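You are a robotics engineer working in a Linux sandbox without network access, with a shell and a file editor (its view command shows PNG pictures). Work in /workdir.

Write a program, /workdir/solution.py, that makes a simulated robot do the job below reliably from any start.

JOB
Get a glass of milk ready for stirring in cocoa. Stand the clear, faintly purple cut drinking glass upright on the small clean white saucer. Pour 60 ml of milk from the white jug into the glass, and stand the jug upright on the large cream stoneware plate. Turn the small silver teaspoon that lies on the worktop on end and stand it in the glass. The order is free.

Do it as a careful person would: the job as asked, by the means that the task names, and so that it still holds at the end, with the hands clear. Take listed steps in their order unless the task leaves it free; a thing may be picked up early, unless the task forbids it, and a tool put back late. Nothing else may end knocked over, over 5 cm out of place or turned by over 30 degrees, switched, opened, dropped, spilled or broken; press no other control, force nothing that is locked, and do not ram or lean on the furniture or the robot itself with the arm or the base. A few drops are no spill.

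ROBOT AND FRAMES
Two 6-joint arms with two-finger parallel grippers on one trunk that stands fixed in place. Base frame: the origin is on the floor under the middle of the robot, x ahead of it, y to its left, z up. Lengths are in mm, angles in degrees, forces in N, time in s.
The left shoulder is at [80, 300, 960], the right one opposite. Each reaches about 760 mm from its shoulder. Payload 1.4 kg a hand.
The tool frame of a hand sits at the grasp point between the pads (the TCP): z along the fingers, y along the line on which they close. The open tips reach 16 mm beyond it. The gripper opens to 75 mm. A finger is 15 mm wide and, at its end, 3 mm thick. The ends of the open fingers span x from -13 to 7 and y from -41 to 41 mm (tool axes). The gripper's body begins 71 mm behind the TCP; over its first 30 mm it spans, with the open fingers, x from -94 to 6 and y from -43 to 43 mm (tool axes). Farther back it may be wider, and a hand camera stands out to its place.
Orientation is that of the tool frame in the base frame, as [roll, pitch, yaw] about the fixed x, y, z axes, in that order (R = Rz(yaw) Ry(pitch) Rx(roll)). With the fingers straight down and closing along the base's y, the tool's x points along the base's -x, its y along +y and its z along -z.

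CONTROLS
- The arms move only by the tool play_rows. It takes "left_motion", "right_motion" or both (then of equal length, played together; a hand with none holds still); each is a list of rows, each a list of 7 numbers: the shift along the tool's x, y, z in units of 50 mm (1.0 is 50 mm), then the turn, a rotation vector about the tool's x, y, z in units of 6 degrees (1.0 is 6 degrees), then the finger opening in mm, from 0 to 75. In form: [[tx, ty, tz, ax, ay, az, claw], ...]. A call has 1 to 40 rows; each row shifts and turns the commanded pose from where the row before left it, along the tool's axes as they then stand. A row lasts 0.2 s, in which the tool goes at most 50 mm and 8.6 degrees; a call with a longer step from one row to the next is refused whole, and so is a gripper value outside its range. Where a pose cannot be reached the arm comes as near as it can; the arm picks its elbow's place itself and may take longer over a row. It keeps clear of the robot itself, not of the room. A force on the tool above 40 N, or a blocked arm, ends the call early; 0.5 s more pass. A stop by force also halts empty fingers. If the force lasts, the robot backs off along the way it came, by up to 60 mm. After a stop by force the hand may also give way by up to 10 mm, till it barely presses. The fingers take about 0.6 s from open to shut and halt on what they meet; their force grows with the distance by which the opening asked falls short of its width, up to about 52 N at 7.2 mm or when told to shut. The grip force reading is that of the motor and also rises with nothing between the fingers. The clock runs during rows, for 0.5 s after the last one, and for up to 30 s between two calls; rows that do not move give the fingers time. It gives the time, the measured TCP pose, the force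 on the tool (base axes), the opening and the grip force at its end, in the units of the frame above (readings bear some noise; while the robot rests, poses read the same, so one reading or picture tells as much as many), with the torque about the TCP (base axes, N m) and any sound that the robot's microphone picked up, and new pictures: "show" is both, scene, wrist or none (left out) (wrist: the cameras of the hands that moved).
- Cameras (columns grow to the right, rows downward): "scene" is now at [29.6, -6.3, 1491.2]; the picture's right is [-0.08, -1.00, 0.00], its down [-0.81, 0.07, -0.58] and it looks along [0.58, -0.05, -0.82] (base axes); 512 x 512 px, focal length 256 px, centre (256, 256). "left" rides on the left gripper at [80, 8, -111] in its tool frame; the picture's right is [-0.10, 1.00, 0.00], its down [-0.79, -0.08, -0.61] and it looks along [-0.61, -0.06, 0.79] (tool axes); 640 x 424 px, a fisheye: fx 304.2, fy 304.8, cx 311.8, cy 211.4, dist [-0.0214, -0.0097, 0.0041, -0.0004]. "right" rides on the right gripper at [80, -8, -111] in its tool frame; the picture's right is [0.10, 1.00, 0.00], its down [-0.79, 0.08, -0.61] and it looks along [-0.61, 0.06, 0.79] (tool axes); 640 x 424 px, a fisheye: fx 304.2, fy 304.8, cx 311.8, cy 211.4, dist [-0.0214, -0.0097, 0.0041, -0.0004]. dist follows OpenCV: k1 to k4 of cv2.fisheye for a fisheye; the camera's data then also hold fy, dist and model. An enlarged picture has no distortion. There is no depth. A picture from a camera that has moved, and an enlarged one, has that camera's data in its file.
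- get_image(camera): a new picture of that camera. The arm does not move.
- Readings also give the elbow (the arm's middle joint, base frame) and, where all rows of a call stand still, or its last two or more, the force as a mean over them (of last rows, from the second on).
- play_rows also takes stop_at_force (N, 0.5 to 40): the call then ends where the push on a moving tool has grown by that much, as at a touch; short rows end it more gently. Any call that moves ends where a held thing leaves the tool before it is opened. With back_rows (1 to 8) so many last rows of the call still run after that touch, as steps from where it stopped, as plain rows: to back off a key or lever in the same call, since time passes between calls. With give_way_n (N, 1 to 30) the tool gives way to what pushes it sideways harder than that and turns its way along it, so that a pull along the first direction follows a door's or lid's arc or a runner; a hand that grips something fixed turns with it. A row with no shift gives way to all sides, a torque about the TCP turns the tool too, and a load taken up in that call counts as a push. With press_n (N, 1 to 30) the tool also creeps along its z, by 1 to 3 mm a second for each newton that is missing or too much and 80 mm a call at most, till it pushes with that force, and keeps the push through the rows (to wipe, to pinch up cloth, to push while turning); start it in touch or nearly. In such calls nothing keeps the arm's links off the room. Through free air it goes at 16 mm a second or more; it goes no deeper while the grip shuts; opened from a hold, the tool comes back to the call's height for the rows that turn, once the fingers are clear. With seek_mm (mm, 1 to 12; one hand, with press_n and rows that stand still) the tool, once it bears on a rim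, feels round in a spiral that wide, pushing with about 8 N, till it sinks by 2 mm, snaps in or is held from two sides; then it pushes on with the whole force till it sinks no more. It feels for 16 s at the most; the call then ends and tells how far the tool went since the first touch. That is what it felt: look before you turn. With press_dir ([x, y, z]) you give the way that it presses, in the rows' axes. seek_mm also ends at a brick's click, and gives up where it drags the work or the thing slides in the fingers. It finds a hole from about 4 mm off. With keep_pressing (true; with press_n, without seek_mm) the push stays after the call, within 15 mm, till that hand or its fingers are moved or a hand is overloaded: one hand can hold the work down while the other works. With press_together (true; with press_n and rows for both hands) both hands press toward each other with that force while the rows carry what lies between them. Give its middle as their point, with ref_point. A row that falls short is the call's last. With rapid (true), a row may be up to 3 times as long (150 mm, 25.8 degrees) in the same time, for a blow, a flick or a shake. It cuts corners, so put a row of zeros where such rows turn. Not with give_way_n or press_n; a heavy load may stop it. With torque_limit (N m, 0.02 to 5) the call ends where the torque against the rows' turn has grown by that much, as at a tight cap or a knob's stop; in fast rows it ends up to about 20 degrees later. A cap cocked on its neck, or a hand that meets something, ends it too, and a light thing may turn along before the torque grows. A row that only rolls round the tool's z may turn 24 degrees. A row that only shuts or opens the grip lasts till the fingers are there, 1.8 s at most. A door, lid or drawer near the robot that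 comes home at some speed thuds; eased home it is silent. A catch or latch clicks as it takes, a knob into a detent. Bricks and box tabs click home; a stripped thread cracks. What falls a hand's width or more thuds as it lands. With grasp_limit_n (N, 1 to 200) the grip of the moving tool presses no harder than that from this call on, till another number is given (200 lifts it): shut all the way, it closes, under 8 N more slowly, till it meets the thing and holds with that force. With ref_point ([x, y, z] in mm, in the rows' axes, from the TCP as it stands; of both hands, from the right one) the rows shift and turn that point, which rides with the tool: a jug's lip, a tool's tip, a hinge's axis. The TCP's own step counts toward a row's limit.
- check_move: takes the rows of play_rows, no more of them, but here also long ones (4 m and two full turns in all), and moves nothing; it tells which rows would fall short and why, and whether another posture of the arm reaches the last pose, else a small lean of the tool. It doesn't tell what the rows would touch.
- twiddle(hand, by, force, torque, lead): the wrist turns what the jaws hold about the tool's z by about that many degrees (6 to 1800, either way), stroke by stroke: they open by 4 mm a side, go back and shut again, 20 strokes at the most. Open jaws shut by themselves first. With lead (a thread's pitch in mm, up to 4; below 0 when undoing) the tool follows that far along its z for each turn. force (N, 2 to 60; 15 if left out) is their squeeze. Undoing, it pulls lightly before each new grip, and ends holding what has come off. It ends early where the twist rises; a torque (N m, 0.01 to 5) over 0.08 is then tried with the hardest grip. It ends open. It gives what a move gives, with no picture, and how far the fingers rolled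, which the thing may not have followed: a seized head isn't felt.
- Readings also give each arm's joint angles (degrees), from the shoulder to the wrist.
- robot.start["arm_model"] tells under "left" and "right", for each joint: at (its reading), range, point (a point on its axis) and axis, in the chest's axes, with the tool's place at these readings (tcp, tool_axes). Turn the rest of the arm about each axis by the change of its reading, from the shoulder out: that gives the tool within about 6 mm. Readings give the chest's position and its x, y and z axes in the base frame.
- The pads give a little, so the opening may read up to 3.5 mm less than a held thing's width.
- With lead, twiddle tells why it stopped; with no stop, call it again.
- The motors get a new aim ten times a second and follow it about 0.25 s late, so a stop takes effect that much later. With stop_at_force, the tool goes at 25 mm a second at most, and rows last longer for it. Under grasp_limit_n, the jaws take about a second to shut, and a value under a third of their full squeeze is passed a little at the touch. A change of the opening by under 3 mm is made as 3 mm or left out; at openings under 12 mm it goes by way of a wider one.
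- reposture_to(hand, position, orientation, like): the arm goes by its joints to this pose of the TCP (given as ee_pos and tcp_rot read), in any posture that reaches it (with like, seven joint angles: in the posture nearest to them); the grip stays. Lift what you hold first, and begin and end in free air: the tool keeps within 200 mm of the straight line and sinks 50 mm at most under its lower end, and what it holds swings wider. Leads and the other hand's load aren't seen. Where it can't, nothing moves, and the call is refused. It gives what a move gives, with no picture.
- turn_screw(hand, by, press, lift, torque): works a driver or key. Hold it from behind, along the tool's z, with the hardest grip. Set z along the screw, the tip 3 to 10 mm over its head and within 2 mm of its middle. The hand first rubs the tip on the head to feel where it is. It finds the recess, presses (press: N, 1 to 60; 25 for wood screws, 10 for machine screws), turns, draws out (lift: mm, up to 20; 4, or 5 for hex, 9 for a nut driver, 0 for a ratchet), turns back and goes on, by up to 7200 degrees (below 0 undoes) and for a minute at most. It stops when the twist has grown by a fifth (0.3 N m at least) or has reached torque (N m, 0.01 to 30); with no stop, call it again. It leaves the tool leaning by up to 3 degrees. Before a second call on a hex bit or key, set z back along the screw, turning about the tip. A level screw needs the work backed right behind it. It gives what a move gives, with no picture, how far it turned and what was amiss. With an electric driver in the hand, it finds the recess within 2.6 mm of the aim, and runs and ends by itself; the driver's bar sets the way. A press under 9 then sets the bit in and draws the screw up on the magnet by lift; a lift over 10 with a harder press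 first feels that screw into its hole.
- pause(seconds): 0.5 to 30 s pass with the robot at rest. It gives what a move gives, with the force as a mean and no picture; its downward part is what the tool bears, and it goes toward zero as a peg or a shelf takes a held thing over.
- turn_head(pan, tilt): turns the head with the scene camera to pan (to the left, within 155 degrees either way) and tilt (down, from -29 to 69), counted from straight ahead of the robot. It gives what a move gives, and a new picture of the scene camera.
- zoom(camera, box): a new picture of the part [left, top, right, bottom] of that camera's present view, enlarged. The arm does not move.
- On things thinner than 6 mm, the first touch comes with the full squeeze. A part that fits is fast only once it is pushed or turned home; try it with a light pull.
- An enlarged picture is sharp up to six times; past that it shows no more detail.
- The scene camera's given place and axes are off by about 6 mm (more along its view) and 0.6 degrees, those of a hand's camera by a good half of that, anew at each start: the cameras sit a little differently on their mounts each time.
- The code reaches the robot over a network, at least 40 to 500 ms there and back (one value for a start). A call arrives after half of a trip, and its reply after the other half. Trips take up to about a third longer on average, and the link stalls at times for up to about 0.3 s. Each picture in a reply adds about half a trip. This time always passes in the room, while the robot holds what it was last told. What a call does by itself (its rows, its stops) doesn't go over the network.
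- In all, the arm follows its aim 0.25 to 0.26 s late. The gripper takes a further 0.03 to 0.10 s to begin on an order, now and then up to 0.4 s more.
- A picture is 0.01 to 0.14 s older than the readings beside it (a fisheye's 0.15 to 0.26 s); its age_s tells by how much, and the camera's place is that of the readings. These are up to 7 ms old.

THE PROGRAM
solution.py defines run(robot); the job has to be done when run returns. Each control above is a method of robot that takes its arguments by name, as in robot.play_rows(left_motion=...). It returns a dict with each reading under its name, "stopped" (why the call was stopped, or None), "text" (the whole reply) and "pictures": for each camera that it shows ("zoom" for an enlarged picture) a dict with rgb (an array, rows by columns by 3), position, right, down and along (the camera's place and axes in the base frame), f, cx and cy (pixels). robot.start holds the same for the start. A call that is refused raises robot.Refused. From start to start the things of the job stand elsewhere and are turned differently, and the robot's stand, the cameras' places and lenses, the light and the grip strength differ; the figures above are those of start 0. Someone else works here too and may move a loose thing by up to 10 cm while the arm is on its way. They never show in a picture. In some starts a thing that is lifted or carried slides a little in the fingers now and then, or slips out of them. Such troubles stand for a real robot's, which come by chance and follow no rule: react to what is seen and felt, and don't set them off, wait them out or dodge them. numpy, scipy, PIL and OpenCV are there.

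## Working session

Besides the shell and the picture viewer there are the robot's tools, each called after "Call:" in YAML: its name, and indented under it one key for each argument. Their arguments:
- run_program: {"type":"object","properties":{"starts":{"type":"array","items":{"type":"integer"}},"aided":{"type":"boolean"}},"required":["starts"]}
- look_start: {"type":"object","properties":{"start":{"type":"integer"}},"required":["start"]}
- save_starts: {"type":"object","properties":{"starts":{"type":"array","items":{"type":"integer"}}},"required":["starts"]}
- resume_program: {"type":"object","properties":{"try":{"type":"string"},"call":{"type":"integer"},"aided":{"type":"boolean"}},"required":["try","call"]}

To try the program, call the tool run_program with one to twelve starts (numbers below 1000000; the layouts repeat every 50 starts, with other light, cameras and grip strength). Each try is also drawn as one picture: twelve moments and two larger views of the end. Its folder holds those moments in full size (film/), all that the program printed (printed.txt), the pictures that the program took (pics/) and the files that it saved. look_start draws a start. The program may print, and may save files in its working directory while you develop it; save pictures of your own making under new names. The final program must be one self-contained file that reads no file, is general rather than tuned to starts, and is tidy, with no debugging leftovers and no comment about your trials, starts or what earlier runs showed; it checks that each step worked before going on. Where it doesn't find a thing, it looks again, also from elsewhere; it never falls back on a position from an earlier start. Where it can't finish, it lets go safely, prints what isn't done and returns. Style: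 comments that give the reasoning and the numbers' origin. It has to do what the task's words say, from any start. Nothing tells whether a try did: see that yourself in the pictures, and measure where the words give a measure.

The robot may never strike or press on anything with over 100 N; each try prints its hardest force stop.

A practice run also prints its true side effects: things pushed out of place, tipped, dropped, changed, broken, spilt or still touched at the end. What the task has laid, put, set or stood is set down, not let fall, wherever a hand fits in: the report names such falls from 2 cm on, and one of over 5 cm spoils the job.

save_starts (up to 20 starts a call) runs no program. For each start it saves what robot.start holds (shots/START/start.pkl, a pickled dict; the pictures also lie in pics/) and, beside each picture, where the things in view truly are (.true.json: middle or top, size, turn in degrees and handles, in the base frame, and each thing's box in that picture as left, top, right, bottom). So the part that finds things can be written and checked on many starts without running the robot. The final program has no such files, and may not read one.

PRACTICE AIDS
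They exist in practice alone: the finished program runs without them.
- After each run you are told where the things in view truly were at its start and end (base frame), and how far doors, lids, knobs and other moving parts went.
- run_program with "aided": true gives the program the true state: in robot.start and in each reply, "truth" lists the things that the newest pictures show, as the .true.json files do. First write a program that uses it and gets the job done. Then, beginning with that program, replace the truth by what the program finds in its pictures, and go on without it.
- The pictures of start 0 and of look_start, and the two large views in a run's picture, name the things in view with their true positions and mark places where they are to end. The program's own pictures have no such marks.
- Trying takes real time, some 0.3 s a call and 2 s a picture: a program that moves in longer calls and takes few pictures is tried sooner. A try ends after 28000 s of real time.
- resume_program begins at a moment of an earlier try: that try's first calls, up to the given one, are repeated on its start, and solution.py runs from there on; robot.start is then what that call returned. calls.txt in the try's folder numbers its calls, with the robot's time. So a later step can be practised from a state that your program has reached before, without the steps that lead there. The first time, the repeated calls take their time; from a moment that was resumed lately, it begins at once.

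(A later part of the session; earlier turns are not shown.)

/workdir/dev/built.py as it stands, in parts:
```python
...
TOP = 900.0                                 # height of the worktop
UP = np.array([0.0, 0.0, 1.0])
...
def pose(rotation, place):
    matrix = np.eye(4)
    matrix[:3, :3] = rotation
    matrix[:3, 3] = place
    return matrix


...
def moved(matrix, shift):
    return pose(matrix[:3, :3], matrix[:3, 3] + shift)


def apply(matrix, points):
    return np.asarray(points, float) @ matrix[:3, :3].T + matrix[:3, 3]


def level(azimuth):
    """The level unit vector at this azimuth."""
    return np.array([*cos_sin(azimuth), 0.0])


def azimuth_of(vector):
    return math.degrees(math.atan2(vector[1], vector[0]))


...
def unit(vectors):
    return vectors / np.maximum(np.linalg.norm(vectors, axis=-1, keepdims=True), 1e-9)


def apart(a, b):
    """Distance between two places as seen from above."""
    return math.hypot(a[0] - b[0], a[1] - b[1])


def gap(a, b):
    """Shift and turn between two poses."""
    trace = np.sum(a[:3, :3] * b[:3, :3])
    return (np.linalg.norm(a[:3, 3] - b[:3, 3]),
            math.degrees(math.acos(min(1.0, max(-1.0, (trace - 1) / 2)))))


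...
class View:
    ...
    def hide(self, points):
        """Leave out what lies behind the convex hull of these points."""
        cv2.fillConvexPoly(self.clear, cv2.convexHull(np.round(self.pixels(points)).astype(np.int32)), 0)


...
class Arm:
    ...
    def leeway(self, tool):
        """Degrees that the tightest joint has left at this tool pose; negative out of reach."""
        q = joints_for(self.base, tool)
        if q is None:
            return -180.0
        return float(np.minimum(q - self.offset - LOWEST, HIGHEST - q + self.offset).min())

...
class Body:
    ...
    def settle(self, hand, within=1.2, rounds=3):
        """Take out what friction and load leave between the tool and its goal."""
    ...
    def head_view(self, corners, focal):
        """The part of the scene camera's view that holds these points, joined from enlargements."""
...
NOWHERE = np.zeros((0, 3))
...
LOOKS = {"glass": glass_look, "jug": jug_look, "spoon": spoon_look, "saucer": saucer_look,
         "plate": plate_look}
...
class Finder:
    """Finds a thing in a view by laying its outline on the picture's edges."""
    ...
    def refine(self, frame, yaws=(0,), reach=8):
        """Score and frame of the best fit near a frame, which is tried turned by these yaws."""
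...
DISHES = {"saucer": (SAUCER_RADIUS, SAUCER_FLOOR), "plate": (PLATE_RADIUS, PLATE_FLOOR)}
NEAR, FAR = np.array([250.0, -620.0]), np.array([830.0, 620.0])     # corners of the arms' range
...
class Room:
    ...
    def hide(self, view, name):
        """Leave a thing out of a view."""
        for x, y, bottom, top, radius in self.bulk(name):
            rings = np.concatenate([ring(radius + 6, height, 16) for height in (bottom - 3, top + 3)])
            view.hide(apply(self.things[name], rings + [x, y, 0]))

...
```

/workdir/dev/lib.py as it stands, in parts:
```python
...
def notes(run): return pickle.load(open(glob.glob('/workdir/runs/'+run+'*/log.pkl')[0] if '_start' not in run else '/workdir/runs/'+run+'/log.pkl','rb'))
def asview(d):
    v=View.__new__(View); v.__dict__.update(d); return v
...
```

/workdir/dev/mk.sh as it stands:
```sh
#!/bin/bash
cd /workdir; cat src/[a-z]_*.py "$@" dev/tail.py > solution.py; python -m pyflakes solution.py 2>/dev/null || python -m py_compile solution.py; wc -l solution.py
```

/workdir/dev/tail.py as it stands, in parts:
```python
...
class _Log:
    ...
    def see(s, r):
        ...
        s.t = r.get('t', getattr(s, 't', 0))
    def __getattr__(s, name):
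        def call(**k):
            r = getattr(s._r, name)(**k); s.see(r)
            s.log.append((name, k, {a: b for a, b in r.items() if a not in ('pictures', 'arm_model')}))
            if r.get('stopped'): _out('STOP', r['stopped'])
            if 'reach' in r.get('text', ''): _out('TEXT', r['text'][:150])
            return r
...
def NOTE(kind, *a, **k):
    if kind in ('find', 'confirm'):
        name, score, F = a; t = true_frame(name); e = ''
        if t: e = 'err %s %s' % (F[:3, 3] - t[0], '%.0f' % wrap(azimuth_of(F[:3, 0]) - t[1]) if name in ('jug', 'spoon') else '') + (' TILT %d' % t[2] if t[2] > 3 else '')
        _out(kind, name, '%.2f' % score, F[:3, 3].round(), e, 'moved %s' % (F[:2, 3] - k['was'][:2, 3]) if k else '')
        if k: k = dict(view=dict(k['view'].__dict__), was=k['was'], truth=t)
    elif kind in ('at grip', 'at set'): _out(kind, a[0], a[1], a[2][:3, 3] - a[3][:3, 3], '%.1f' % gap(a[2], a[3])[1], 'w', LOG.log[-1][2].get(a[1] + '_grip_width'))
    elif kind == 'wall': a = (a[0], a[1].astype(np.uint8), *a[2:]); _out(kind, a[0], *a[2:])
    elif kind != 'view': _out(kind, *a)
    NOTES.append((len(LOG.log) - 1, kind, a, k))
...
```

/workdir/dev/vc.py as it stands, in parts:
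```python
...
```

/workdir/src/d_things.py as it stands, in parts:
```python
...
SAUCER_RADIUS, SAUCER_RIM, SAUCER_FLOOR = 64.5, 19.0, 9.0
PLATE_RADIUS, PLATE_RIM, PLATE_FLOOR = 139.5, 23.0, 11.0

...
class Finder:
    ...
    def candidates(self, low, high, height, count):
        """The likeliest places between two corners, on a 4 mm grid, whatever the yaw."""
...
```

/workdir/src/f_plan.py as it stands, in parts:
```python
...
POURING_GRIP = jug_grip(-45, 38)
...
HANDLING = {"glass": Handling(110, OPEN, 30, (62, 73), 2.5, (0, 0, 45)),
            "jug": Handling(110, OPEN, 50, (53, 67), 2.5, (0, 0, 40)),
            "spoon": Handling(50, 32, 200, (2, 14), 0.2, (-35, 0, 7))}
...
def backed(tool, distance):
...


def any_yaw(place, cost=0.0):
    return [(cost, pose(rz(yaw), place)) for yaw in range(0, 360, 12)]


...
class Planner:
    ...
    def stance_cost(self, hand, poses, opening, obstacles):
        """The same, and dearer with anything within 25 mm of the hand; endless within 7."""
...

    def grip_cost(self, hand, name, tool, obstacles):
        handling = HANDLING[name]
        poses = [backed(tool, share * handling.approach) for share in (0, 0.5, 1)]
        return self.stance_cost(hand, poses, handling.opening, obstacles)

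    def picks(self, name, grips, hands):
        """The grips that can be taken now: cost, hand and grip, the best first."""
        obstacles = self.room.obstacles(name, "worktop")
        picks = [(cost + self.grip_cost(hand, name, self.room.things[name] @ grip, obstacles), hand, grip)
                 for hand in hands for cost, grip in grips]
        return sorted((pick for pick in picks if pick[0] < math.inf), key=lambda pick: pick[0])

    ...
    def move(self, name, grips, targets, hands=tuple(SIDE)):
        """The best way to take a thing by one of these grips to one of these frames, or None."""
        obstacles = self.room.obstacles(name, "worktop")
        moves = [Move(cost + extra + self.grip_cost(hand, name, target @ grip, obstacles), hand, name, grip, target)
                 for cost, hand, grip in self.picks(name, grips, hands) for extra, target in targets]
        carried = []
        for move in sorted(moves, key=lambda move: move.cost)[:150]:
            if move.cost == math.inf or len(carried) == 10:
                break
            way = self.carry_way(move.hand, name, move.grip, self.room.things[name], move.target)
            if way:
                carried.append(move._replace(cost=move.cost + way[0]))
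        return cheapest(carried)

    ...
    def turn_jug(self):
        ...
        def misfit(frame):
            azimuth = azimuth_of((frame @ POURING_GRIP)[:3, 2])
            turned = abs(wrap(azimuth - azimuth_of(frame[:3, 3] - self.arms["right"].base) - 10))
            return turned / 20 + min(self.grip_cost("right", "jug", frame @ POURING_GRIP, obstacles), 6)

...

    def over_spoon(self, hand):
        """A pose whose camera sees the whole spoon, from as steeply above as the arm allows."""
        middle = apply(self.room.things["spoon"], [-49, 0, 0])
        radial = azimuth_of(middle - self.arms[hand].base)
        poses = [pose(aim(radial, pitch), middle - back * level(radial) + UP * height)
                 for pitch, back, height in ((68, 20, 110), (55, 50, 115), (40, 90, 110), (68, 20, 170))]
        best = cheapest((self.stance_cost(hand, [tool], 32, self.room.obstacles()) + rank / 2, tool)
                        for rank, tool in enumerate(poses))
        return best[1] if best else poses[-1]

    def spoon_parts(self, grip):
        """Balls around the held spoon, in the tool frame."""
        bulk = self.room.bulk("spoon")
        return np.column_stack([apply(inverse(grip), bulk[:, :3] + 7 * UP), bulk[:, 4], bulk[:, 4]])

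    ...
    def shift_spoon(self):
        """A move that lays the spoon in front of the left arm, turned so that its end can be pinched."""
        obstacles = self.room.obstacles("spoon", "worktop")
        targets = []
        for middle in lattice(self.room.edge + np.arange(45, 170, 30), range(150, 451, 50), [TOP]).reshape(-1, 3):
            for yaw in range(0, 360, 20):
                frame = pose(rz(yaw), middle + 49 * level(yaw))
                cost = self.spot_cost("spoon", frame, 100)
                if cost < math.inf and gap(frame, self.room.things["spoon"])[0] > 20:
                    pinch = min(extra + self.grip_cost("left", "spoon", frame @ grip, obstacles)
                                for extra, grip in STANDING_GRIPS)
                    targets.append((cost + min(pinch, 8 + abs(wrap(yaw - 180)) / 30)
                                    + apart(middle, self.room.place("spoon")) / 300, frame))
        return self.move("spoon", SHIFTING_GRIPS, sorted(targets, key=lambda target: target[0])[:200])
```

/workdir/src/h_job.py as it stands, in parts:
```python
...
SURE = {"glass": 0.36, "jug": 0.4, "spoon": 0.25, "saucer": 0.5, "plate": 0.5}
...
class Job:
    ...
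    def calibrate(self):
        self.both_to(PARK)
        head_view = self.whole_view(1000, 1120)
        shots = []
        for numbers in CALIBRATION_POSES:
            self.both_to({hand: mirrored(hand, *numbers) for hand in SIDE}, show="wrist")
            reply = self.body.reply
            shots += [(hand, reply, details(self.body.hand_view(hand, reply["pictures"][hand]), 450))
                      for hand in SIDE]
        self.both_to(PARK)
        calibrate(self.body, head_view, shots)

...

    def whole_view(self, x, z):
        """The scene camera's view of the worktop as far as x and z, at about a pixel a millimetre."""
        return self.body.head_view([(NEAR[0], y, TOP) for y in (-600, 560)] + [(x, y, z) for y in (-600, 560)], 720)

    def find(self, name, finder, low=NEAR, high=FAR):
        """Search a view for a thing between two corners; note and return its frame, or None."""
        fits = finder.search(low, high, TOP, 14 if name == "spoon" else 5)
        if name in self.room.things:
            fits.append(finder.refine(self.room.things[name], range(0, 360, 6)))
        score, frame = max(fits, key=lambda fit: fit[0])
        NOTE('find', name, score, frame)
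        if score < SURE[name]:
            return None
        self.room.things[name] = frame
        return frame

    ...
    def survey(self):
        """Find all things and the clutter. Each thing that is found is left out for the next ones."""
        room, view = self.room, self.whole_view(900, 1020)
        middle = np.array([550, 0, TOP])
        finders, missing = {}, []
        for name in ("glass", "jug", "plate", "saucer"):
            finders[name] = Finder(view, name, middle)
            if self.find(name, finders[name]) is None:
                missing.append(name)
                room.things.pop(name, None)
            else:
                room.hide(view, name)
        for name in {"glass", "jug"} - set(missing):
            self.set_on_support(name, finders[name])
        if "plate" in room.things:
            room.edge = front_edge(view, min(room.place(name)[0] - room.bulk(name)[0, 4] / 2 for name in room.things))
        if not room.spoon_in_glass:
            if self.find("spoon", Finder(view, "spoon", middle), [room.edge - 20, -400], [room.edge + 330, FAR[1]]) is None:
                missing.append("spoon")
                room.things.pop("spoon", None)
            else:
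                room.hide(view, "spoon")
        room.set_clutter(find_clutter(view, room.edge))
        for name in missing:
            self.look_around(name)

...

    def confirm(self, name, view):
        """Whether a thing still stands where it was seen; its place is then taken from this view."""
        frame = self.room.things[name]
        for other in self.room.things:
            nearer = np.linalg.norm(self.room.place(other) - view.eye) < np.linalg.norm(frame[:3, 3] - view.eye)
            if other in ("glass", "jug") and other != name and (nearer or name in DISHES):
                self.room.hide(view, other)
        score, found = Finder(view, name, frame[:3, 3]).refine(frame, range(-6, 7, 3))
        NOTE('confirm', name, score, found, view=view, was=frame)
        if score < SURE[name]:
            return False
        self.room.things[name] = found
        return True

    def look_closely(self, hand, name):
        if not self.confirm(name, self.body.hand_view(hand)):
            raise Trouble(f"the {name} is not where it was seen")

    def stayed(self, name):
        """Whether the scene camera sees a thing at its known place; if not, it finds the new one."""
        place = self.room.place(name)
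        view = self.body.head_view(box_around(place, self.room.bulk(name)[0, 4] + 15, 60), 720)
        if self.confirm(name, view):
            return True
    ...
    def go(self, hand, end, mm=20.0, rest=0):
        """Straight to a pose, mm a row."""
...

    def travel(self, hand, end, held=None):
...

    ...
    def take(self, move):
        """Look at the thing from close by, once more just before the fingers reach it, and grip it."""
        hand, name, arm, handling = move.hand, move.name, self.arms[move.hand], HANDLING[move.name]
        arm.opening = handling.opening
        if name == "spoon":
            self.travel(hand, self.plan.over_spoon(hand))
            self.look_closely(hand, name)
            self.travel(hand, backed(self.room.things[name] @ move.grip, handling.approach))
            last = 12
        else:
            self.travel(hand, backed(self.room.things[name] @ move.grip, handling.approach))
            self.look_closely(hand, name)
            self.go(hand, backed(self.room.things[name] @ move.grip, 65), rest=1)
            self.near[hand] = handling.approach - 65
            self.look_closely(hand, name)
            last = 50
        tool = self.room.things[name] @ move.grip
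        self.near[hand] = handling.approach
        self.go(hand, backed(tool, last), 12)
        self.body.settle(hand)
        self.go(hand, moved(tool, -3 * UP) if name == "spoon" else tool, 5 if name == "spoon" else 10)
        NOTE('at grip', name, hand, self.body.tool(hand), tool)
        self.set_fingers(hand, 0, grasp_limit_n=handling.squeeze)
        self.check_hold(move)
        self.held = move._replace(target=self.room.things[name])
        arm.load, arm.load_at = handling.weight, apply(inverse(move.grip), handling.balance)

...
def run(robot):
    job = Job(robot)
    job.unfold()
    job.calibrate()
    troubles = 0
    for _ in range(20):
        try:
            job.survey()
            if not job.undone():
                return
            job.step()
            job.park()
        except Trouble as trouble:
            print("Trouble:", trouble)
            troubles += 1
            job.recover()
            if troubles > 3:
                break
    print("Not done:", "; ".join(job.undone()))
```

View /workdir/v/a.png

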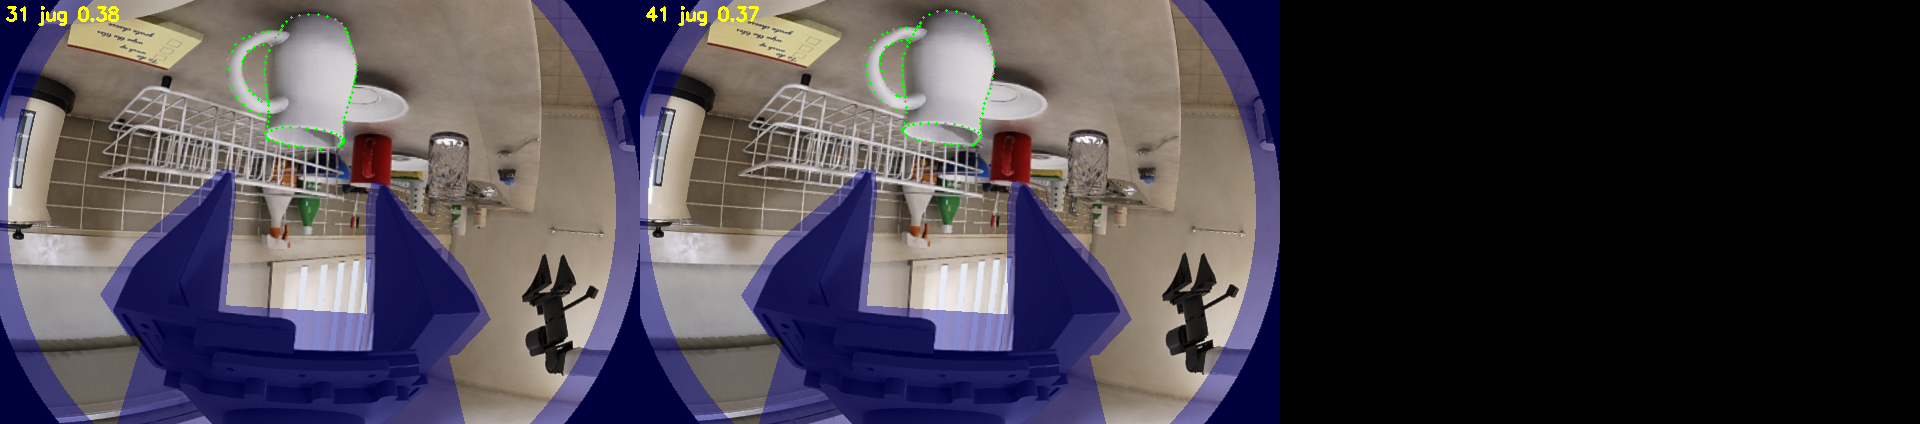

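```bash
cd /workdir; python - <<'E'
s=open('src/h_job.py').read()
s=s.replace("""        if score < SURE[name]:
            return False""","""        if score < 0.55 * SURE[name]:
            return False""")
s=s.replace('''    def whole_view(self, x, z):
        """The scene camera's view of the worktop as far as x and z, at about a pixel a millimetre."""
        return self.body.head_view([(NEAR[0], y, TOP) for y in (-600, 560)] + [(x, y, z) for y in (-600, 560)], 720)
''','''    def whole_view(self, x=860, z=1010, focal=660):
        """The scene camera's view of the worktop as far as x and z, at nearly a pixel a millimetre."""
        return self.body.head_view([(NEAR[0], y, TOP) for y in (-600, 560)] + [(x, 0, z)], focal)
''')
s=s.replace("self.whole_view(1000, 1120)","self.whole_view(1000, 1120, 720)").replace("self.whole_view(900, 1020)","self.whole_view()")
s=s.replace("if troubles > 3:","if troubles > 2:")
open('src/h_job.py','w').write(s)
s=open('dev/tail.py').read()
s=s.replace("r = getattr(s._r, name)(**k); s.see(r)","t0 = _time.time(); r = getattr(s._r, name)(**k); s.see(r); k = dict(k, real=_time.time() - t0)")
open('dev/tail.py','w').write(s)
E
dev/mk.sh
```

```text
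1707 solution.py
```

Call:
run_program:
  starts: [23]
  aided: true

```text
start 23: the program ran to its end; ended at 203 s after 105 calls; force stops 0; side effects: none; picture: runs/017_start23/film.png
truly, at the start (base frame, mm): drinking glass middle [562.0, 268.0, 955.0], turned 18.0 degrees; saucer middle [615.0, 44.0, 910.0], turned -73.0 degrees; milk jug middle [570.0, -108.0, 950.0], turned -90.0 degrees; large stoneware plate middle [530.0, -330.0, 912.0], turned -90.0 degrees; teaspoon middle [440.0, 331.0, 907.0], turned 50.0 degrees; purple glass top [562.0, 268.0, 908.0], turned 18.0 degrees; dish brush middle [480.0, 650.0, 920.0], turned -90.0 degrees; notepad middle [697.0, -220.0, 904.0], turned -90.0 degrees; left crockery cupboard door middle [427.0, 393.0, 506.0], turned to 0.0 degrees (shut 0.0, open 108.0); mug middle [705.0, 232.0, 947.0], turned -115.0 degrees; mug middle [725.0, -390.0, 947.0], turned -120.0 degrees; side plate middle [742.0, 410.0, 910.0], turned -90.0 degrees
truly, at the end (base frame, mm): drinking glass middle [465.0, -66.0, 955.0], turned 16.0 degrees; saucer middle [615.0, 44.0, 910.0], turned -73.0 degrees; milk jug middle [513.0, -339.0, 958.0], turned -131.0 degrees; large stoneware plate middle [530.0, -330.0, 912.0], turned -90.0 degrees; teaspoon middle [440.0, 331.0, 907.0], turned 50.0 degrees; purple glass top [465.0, -66.0, 908.0], turned 16.0 degrees; dish brush middle [480.0, 650.0, 920.0], turned -90.0 degrees; sink plug middle [680.0, 695.0, 914.0], turned -90.0 degrees; kitchen scale tare button middle [669.0, -650.0, 919.0], slid to -0.0 (shut 0.0, open 2.0)
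truly, parts that move: left crockery cupboard door turns from 0 (shut) to 108 (open) degrees: 0 at the start, 0 to 0 on the way, 0 at the end; kitchen scale tare button slides from 0 (shut) to 2 (open) mm: -0 at the start, -0 to -0 on the way, -0 at the end; kettle switch turns from 0 (shut) to 14 (open) degrees: 0 at the start, 0 to 0 on the way, 0 at the end; kettle lid turns from 0 (shut) to 82 (open) degrees: -0 at the start, -0 to -0 on the way, -0 at the end; wall cupboard light button slides from 0 (shut) to 2 (open) mm: -0 at the start, -0 to -0 on the way, -0 at the end; right crockery cupboard door turns from 0 (shut) to 108 (open) degrees: 0 at the start, 0 to 0 on the way, 0 at the end
Trouble: the glass is not where it was seen
Trouble: the glass is not where it was seen
Trouble: the jug is not where it was seen
Not done: the glass is not on the saucer; the glass holds 0 ml of milk; the spoon is not in the glass
```

```bash
cd /workdir; grep -v "find \(plate\|saucer\|spoon\)" runs/017_start23/notes.txt | cut -c1-120; cd dev; python vc.py 017_start23; python - <<'E'
from lib import *
L,N=notes('017_start23')
import collections
d=collections.defaultdict(list)
for n,k,r in L[1:]: d[n+str(k.get('camera',''))+str(k.get('show',''))].append(k['real'])
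for n,v in d.items(): print(n,len(v),round(np.mean(v),1))
E
```

```text
26 t55 find glass 0.61 [559. 268. 900.] err [-3.3 -0.3  0. ]  
26 t55 find jug 0.59 [568. -88. 900.] err [-1.6  0.3  0. ] -1 
26 t55 == put_on jug right 3.9 [ 528. -326.  911.]
28 t71 confirm jug 0.40 [569. -91. 900.] err [-1.3 -2.7  0. ] -2 moved [ 0.3 -3. ]
30 t72 confirm jug 0.32 [569. -90. 900.] err [-1.3 -1.7  0. ] -1 moved [0. 1.]
35 t78 at grip jug right [-2.3 -0.8 -1.5] 0.5 w 75.0
41 t86 confirm plate 0.86 [ 528. -328.  900.] err [-2.   2.4  0. ]  moved [ 0.3 -1.3]
43 t90 at set jug right [-2.9  0.5 -2.9] 0.7 w 61.0
50 t97 find glass 0.63 [559. 268. 900.] err [-3.3 -0.3  0. ]  
50 t97 find jug 0.54 [ 531. -327.  900.] err [ 5.2 -3.4 -8. ] 0 
50 t97 == shift glass left 2.7 [467. -66. 900.]
52 t106 confirm glass 0.49 [563. 269. 900.] err [0.7 1.4 0. ]  moved [4.  1.7]
54 t108 confirm glass -0.03 [568. 273. 900.] err [42.5 45.4  0. ]  moved [5.8 4. ]
54 t108 == recover
61 t114 find glass 0.71 [523. 228. 900.] err [-3.4  0.   0. ]  
61 t114 find jug 0.54 [ 531. -327.  900.] err [ 5.2 -3.4 -8. ] 0 
61 t114 == shift glass left 2.6 [467. -66. 900.]
63 t124 confirm glass 0.53 [522. 229. 900.] err [-4.   1.3  0. ]  moved [-0.6  1.3]
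65 t125 confirm glass 0.35 [528. 230. 900.] err [2. 2. 0.]  moved [6.  0.7]
67 t128 at grip glass left [-0.5  0.5 -0.6] 0.5 w 75.0
73 t139 at set glass left [ 0.8 -0.3 -0.7] 0.6 w 67.5
80 t150 find glass 0.74 [463. -65. 900.] err [-2.3  0.7  0. ]  
80 t150 find jug 0.54 [ 531. -327.  900.] err [ 5.2 -3.4 -8. ] 0 
80 t150 == pour jug right 2.9 [ 499. -162.  938.]
85 t164 confirm glass 0.16 [466. -64. 900.] err [0.7 2.4 0. ]  moved [3.  1.7]
85 t164 == recover
90 t172 find glass 0.74 [463. -65. 900.] err [-2.4  1.   0. ]  
90 t172 find jug 0.54 [ 531. -327.  900.] err [ 5.2 -3.4 -8. ] 0 
90 t172 == pour jug right 2.9 [ 499. -161.  938.]
95 t186 confirm glass 0.20 [466. -62. 900.] err [0.9 3.9 0. ]  moved [3.3 2.9]
97 t188 confirm jug 0.30 [ 520. -324.  911.] err [-6.1 -0.1  3. ] -3 moved [-2. -3.]
99 t190 confirm jug 0.14 [ 522. -324.  911.] err [-4.5 -0.1  3. ] -3 moved [1.6 0. ]
99 t190 == recover
105 t202 end real 575 cpu 43
play_rows 54 6.0
reposture_to 8 2.2
turn_head 1 3.3
zoomscene 22 2.1
play_rowswrist 10 11.6
get_imageright 4 2.7
get_imageleft 6 2.8
```

View /workdir/v/a.png

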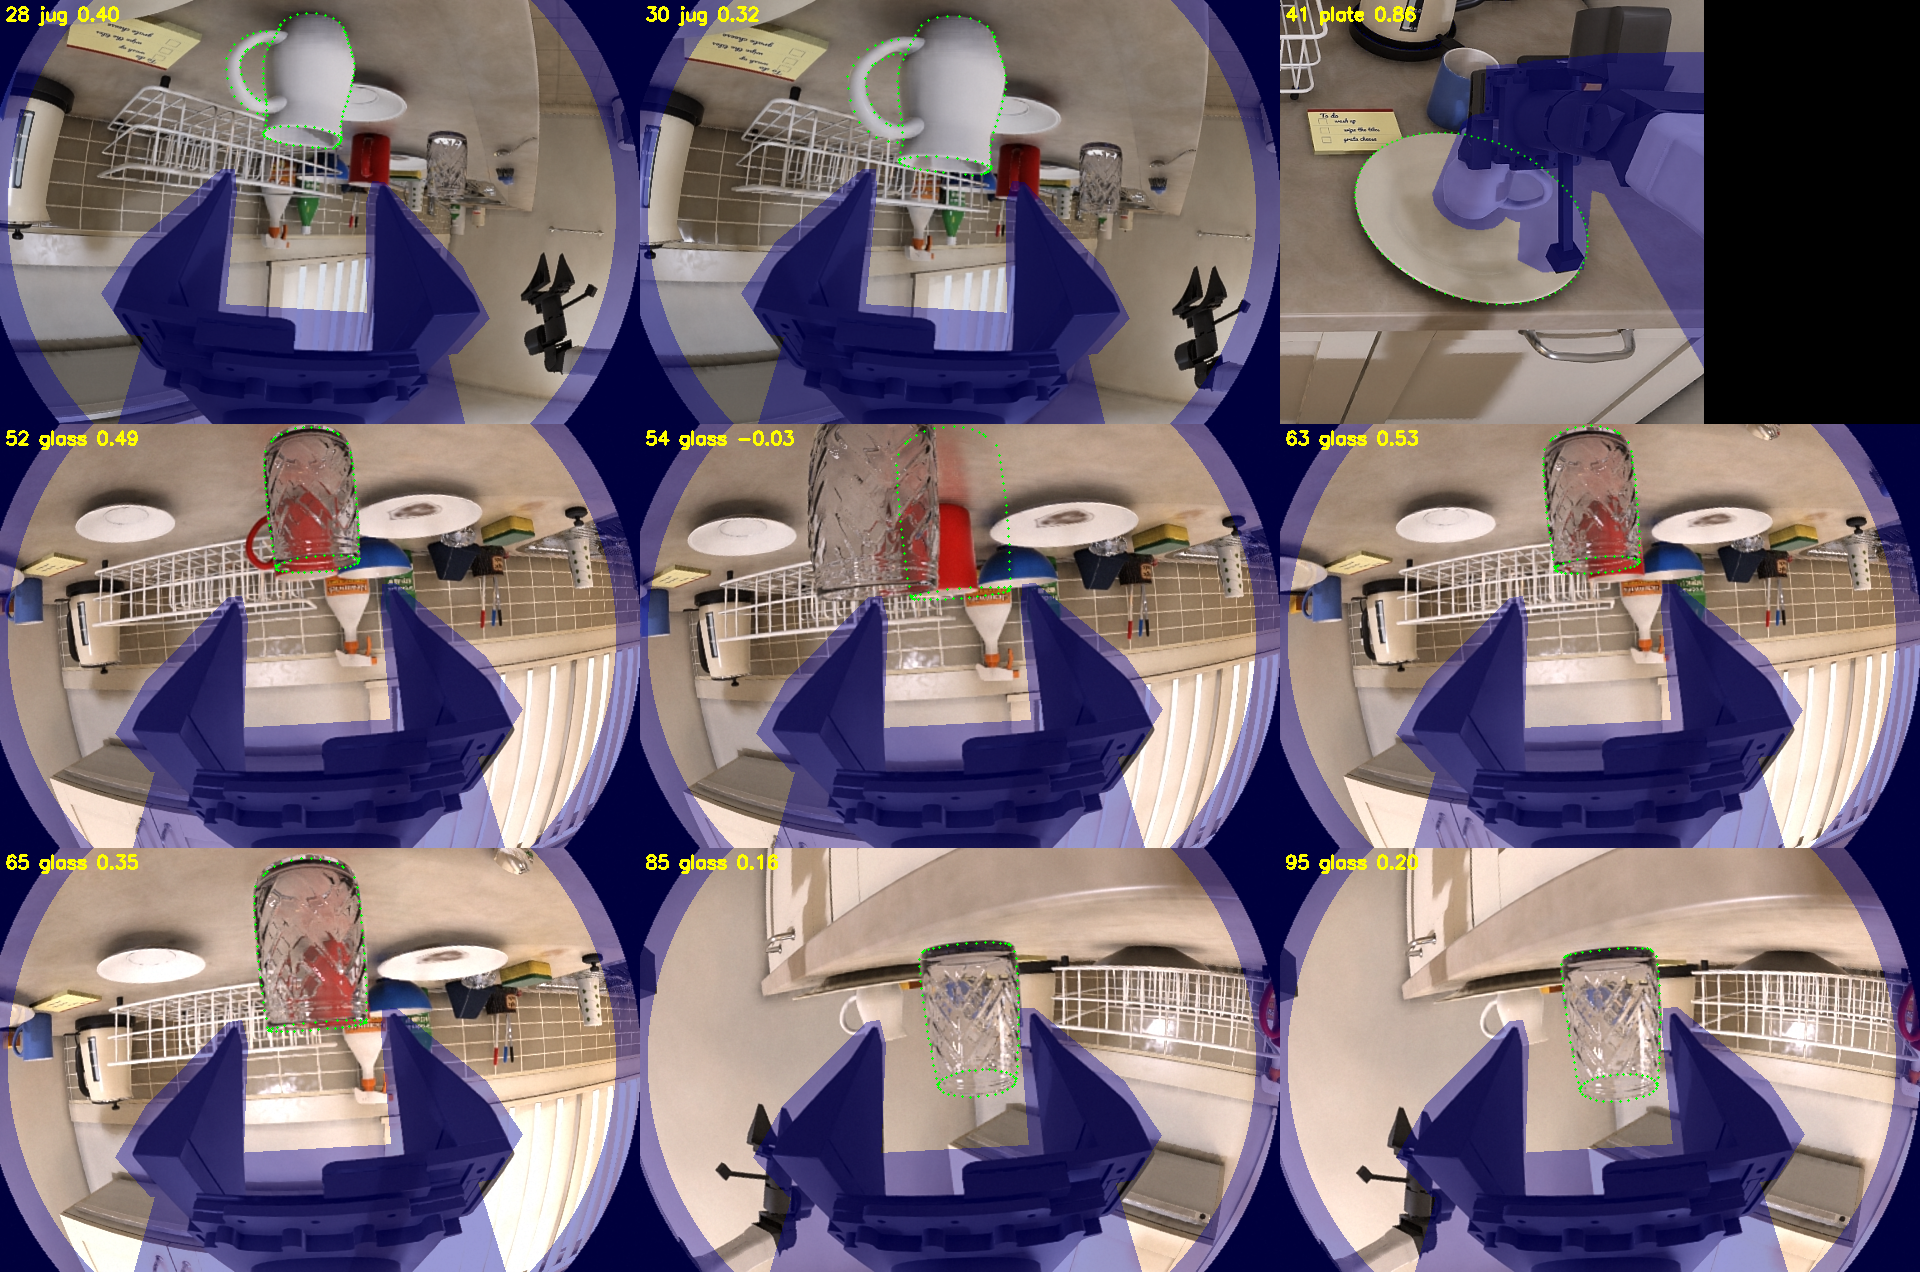

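```bash
cd /workdir; ls -l --time-style=full-iso runs/015_*/log.pkl | awk '{print $7,$9}' | sort | cut -c1-8,19-; cd dev; python - <<'E'
from lib import *
L,N=notes('017_start23')
t=0
for i,(n,k,r) in enumerate(L[1:],1):
    if 't' in r:
        if 24<i<60: print(i,n,len(k.get('left_motion') or k.get('right_motion') or []),'sim %.1f real %.1f'%(r['t']-t,k['real']),end=' | ')
        t=r['t']
E
cat > t13.py <<'E'
from lib import *
import built
runs=sys.argv[1:]
def field(rgb,blur,pre,thr):
    image = cv2.GaussianBlur(np.log(rgb.astype(np.float32) + 25), (0, 0), pre)
    dx, dy = (cv2.Sobel(image, -1, *order, scale=1 / 8) for order in ((1, 0), (0, 1)))
    tensor = np.stack([(dx * dx - dy * dy).mean(2), (2 * dx * dy).mean(2), (dx * dx + dy * dy).mean(2)], 2)
    tensor = cv2.GaussianBlur(tensor, (0, 0), blur)
    return tensor / (tensor[..., 2:] + thr ** 2)
for run in runs:
  L,N=notes(run)
  for i,kind,a,k in N:
    if kind!='confirm': continue
    v=asview(k['view']);name=a[0];o='%d %s'%(i,name)
    for pre,thr,plain in((.7,.025,1),(.7,.025,0),(.7,.012,0),(1.0,.008,0)):
        built.edge_field=lambda rgb,blur:field(rgb,blur,pre,thr)
        F=Finder(v,name,k['was'][:3,3]);lk=LOOKS[name]
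        if not plain: F.look=lambda e,t:(lk(e,t)[0],NOWHERE,lk(e,t)[2])
        s,f=F.refine(k['was'],range(-6,7,3))
        false=max(F.refine(moved(k['was'],d*level(az)),range(-6,7,3))[0] for d in(30,60) for az in range(0,360,45))
        o+=' | %.2f/%.2f %s'%(s,false,(f[:2,3]-k['truth'][0][:2]).round())
    print(o)
E
python t13.py 017_start23
```

```text
02:16:53 runs/015_start2/log.pkl
02:17:11 runs/015_start7/log.pkl
02:17:12 runs/015_start4/log.pkl
02:17:46 runs/015_start8/log.pkl
02:18:24 runs/015_start24/log.pkl
02:18:28 runs/015_start11/log.pkl
02:18:37 runs/015_start36/log.pkl
02:18:44 runs/015_start18/log.pkl
02:19:21 runs/015_start38/log.pkl
02:19:27 runs/015_start28/log.pkl
27 play_rows 14 sim 16.0 real 16.1 | 29 play_rows 4 sim 1.7 real 3.0 | 31 play_rows 2 sim 1.3 real 2.1 | 32 play_rows 1 sim 0.9 real 1.4 | 33 play_rows 1 sim 0.8 real 1.6 | 34 play_rows 1 sim 0.8 real 1.9 | 35 play_rows 5 sim 1.7 real 4.8 | 36 play_rows 2 sim 1.4 real 4.5 | 37 play_rows 4 sim 1.4 real 5.3 | 38 play_rows 17 sim 4.0 real 15.1 | 39 play_rows 1 sim 0.9 real 3.9 | 40 play_rows 1 sim 0.8 real 2.7 | 42 play_rows 6 sim 2.1 real 6.0 | 43 play_rows 2 sim 1.0 real 3.1 | 44 play_rows 2 sim 2.1 real 4.4 | 45 play_rows 10 sim 2.6 real 5.8 | 46 play_rows 7 sim 2.0 real 3.8 | 47 reposture_to 0 sim 0.8 real 1.5 | 51 play_rows 11 sim 8.9 real 12.3 | 53 play_rows 4 sim 1.7 real 3.1 | 55 play_rows 2 sim 1.3 real 3.1 | 56 play_rows 4 sim 1.4 real 4.1 | 57 play_rows 12 sim 3.0 real 6.5 | 58 reposture_to 0 sim 0.8 real 2.3 | 28 jug | 0.40/0.07 [-1. -3.] | 0.56/0.24 [-1. -3.] | 0.63/0.32 [-1. -3.] | 0.66/0.35 [-1. -3.]
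30 jug | 0.32/0.11 [-1. -2.] | 0.46/0.24 [-1. -2.] | 0.53/0.30 [-1. -2.] | 0.55/0.33 [-1. -2.]
41 plate | 0.86/0.53 [-2.  2.] | 0.88/0.55 [-2.  2.] | 0.92/0.69 [-2.  2.] | 0.93/0.77 [-2.  2.]
52 glass | 0.49/0.35 [1. 1.] | 0.62/0.48 [0. 1.] | 0.64/0.52 [0. 1.] | 0.65/0.52 [-0.  1.]
54 glass | -0.03/0.31 [42. 45.] | 0.10/0.45 [24. 46.] | 0.15/0.51 [23. 45.] | 0.17/0.51 [24. 46.]
63 glass | 0.53/0.31 [-4.  1.] | 0.58/0.39 [-3.  1.] | 0.63/0.43 [-4.  1.] | 0.63/0.43 [-4.  1.]
65 glass | 0.35/0.28 [2. 2.] | 0.44/0.36 [-4.  2.] | 0.48/0.39 [-5.  2.] | 0.51/0.41 [-5.  2.]
85 glass | 0.16/0.02 [1. 2.] | 0.33/0.23 [1. 2.] | 0.38/0.27 [2. 2.] | 0.40/0.27 [1. 2.]
95 glass | 0.20/0.05 [1. 4.] | 0.36/0.25 [1. 4.] | 0.40/0.31 [1. 3.] | 0.41/0.30 [1. 3.]
97 jug | 0.30/0.16 [-6. -0.] | 0.43/0.30 [-9. -1.] | 0.52/0.40 [-8. -1.] | 0.55/0.44 [-7. -1.]
99 jug | 0.14/0.06 [-5. -0.] | 0.28/0.22 [-14.  -3.] | 0.35/0.27 [-12.  -3.] | 0.37/0.31 [-12.  -3.]
```

```bash
cd /workdir; python - <<'E'
s=open('src/h_job.py').read()
a=s.index("    def confirm(self, name, view):"); b=s.index("    def look_closely(")
s=s[:a]+'''    def confirm(self, name, view):
        """Whether a thing is still where it was seen: no place within 11 cm may fit the view better.

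        The view then corrects its place; along the line of sight, which it tells badly, only in part.
        """
        frame, place = self.room.things[name], self.room.place(name)
        for other in {"glass", "jug"} & set(self.room.things) - {name}:
            if name in DISHES or apart(self.room.place(other), view.eye) < apart(place, view.eye):
                self.room.hide(view, other)
        finder, yaws = Finder(view, name, place), range(-6, 7, 3)
        score, found = finder.refine(frame, yaws)
        rivals = [finder.refine(pose(frame[:3, :3], rival), yaws)
                  for rival in finder.candidates(place - 110, place + 110, place[2], 4)]
        rival = max([fit for fit, other in rivals if gap(other, found)[0] > 16], default=0)
        NOTE('confirm', name, score, found, view=view, was=frame, rival=rival)
        if score < max(rival, SURE[name] / 4):
            return False
        ray = unit(place - view.eye)
        along = level(azimuth_of(ray))
        self.room.things[name] = moved(found, along * (along @ (place - found[:3, 3])) * (1 - ray[2] ** 2))
        return True

'''+s[b:]
a=s.index("        arm.opening = handling.opening\n        if name == \"spoon\":"); b=s.index("        NOTE('at grip'")
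s=s[:a]+'''        arm.opening = handling.opening
        stops = stops_before(name, move.grip)
        self.travel(hand, self.room.things[name] @ stops[0])
        self.look_closely(hand, name)
        for stop in stops[1:]:
            self.go(hand, self.room.things[name] @ stop, rest=1)
            self.near[hand] = handling.approach / 2
            self.look_closely(hand, name)
        tool = self.room.things[name] @ move.grip
        self.near[hand] = handling.approach
        self.go(hand, backed(tool, 0.4 * handling.approach), 15)
        self.body.settle(hand, 1.5, 2)
        self.go(hand, moved(tool, -3 * UP) if name == "spoon" else tool, 0.1 * handling.approach)
'''+s[b:]
open('src/h_job.py','w').write(s)
s=open('src/f_plan.py').read()
a=s.index("    def over_spoon(self, hand):"); b=s.index("    def spoon_parts(")
s=s[:a]+s[b:]
s=s.replace('''def any_yaw(place''','''def stops_before(name, grip):
    """Where the hand stops to look on its way to a grip. The spoon shows whole from over its middle."""
    stop = backed(grip, HANDLING[name].approach)
    if name == "spoon":
        return [moved(stop, [-50 - apply(grip, [0, 0, 18])[0], 0, 0])]
    return [stop, backed(grip, 65)]


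def any_yaw(place''')
s=s.replace('''    def grip_cost(self, hand, name, tool, obstacles):
        handling = HANDLING[name]
        poses = [backed(tool, share * handling.approach) for share in (0, 0.5, 1)]
        return self.stance_cost(hand, poses, handling.opening, obstacles)
''','''    def grip_cost(self, hand, name, frame, grip, obstacles):
        if self.arms[hand].leeway(frame @ grip) < 3:
            return math.inf
        poses = frame @ np.array([grip, backed(grip, HANDLING[name].approach), *stops_before(name, grip)[-1:]])
        return self.stance_cost(hand, poses, HANDLING[name].opening, obstacles)
''')
s=s.replace("self.room.things[name] @ grip, obstacles)","self.room.things[name], grip, obstacles)").replace("name, target @ grip, obstacles)","name, target, grip, obstacles)")
s=s.replace('"jug", frame @ POURING_GRIP, obstacles)','"jug", frame, POURING_GRIP, obstacles)').replace('"spoon", frame @ grip, obstacles)','"spoon", frame, grip, obstacles)')
open('src/f_plan.py','w').write(s)
s=open('src/d_things.py').read()
s=s.replace("139.5, 23.0, 11.0","139.5, 23.0, 8.0")
open('src/d_things.py','w').write(s)
s=open('dev/tail.py').read()
s=s.replace("'moved %s' % (F[:2, 3] - k['was'][:2, 3]) if k else '')","'moved %s rival %.2f' % (F[:2, 3] - k['was'][:2, 3], k['rival']) if k else '')")
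open('dev/tail.py','w').write(s)
E
dev/mk.sh; cd dev; python -c "import lib"; export OMP_NUM_THREADS=1; (python tp.py 0 20 > /tmp/a.txt 2>&1 &) ; python tp.py 20 40 >/tmp/b.txt 2>&1; sleep 4;  cat /tmp/a.txt /tmp/b.txt | grep -v "OK" ; cat /tmp/a.txt /tmp/b.txt | awk '{print $NF}' | sort | uniq -c
```

```text
1709 solution.py
      8 1s
     27 2s
      4 3s
      1 4s
```

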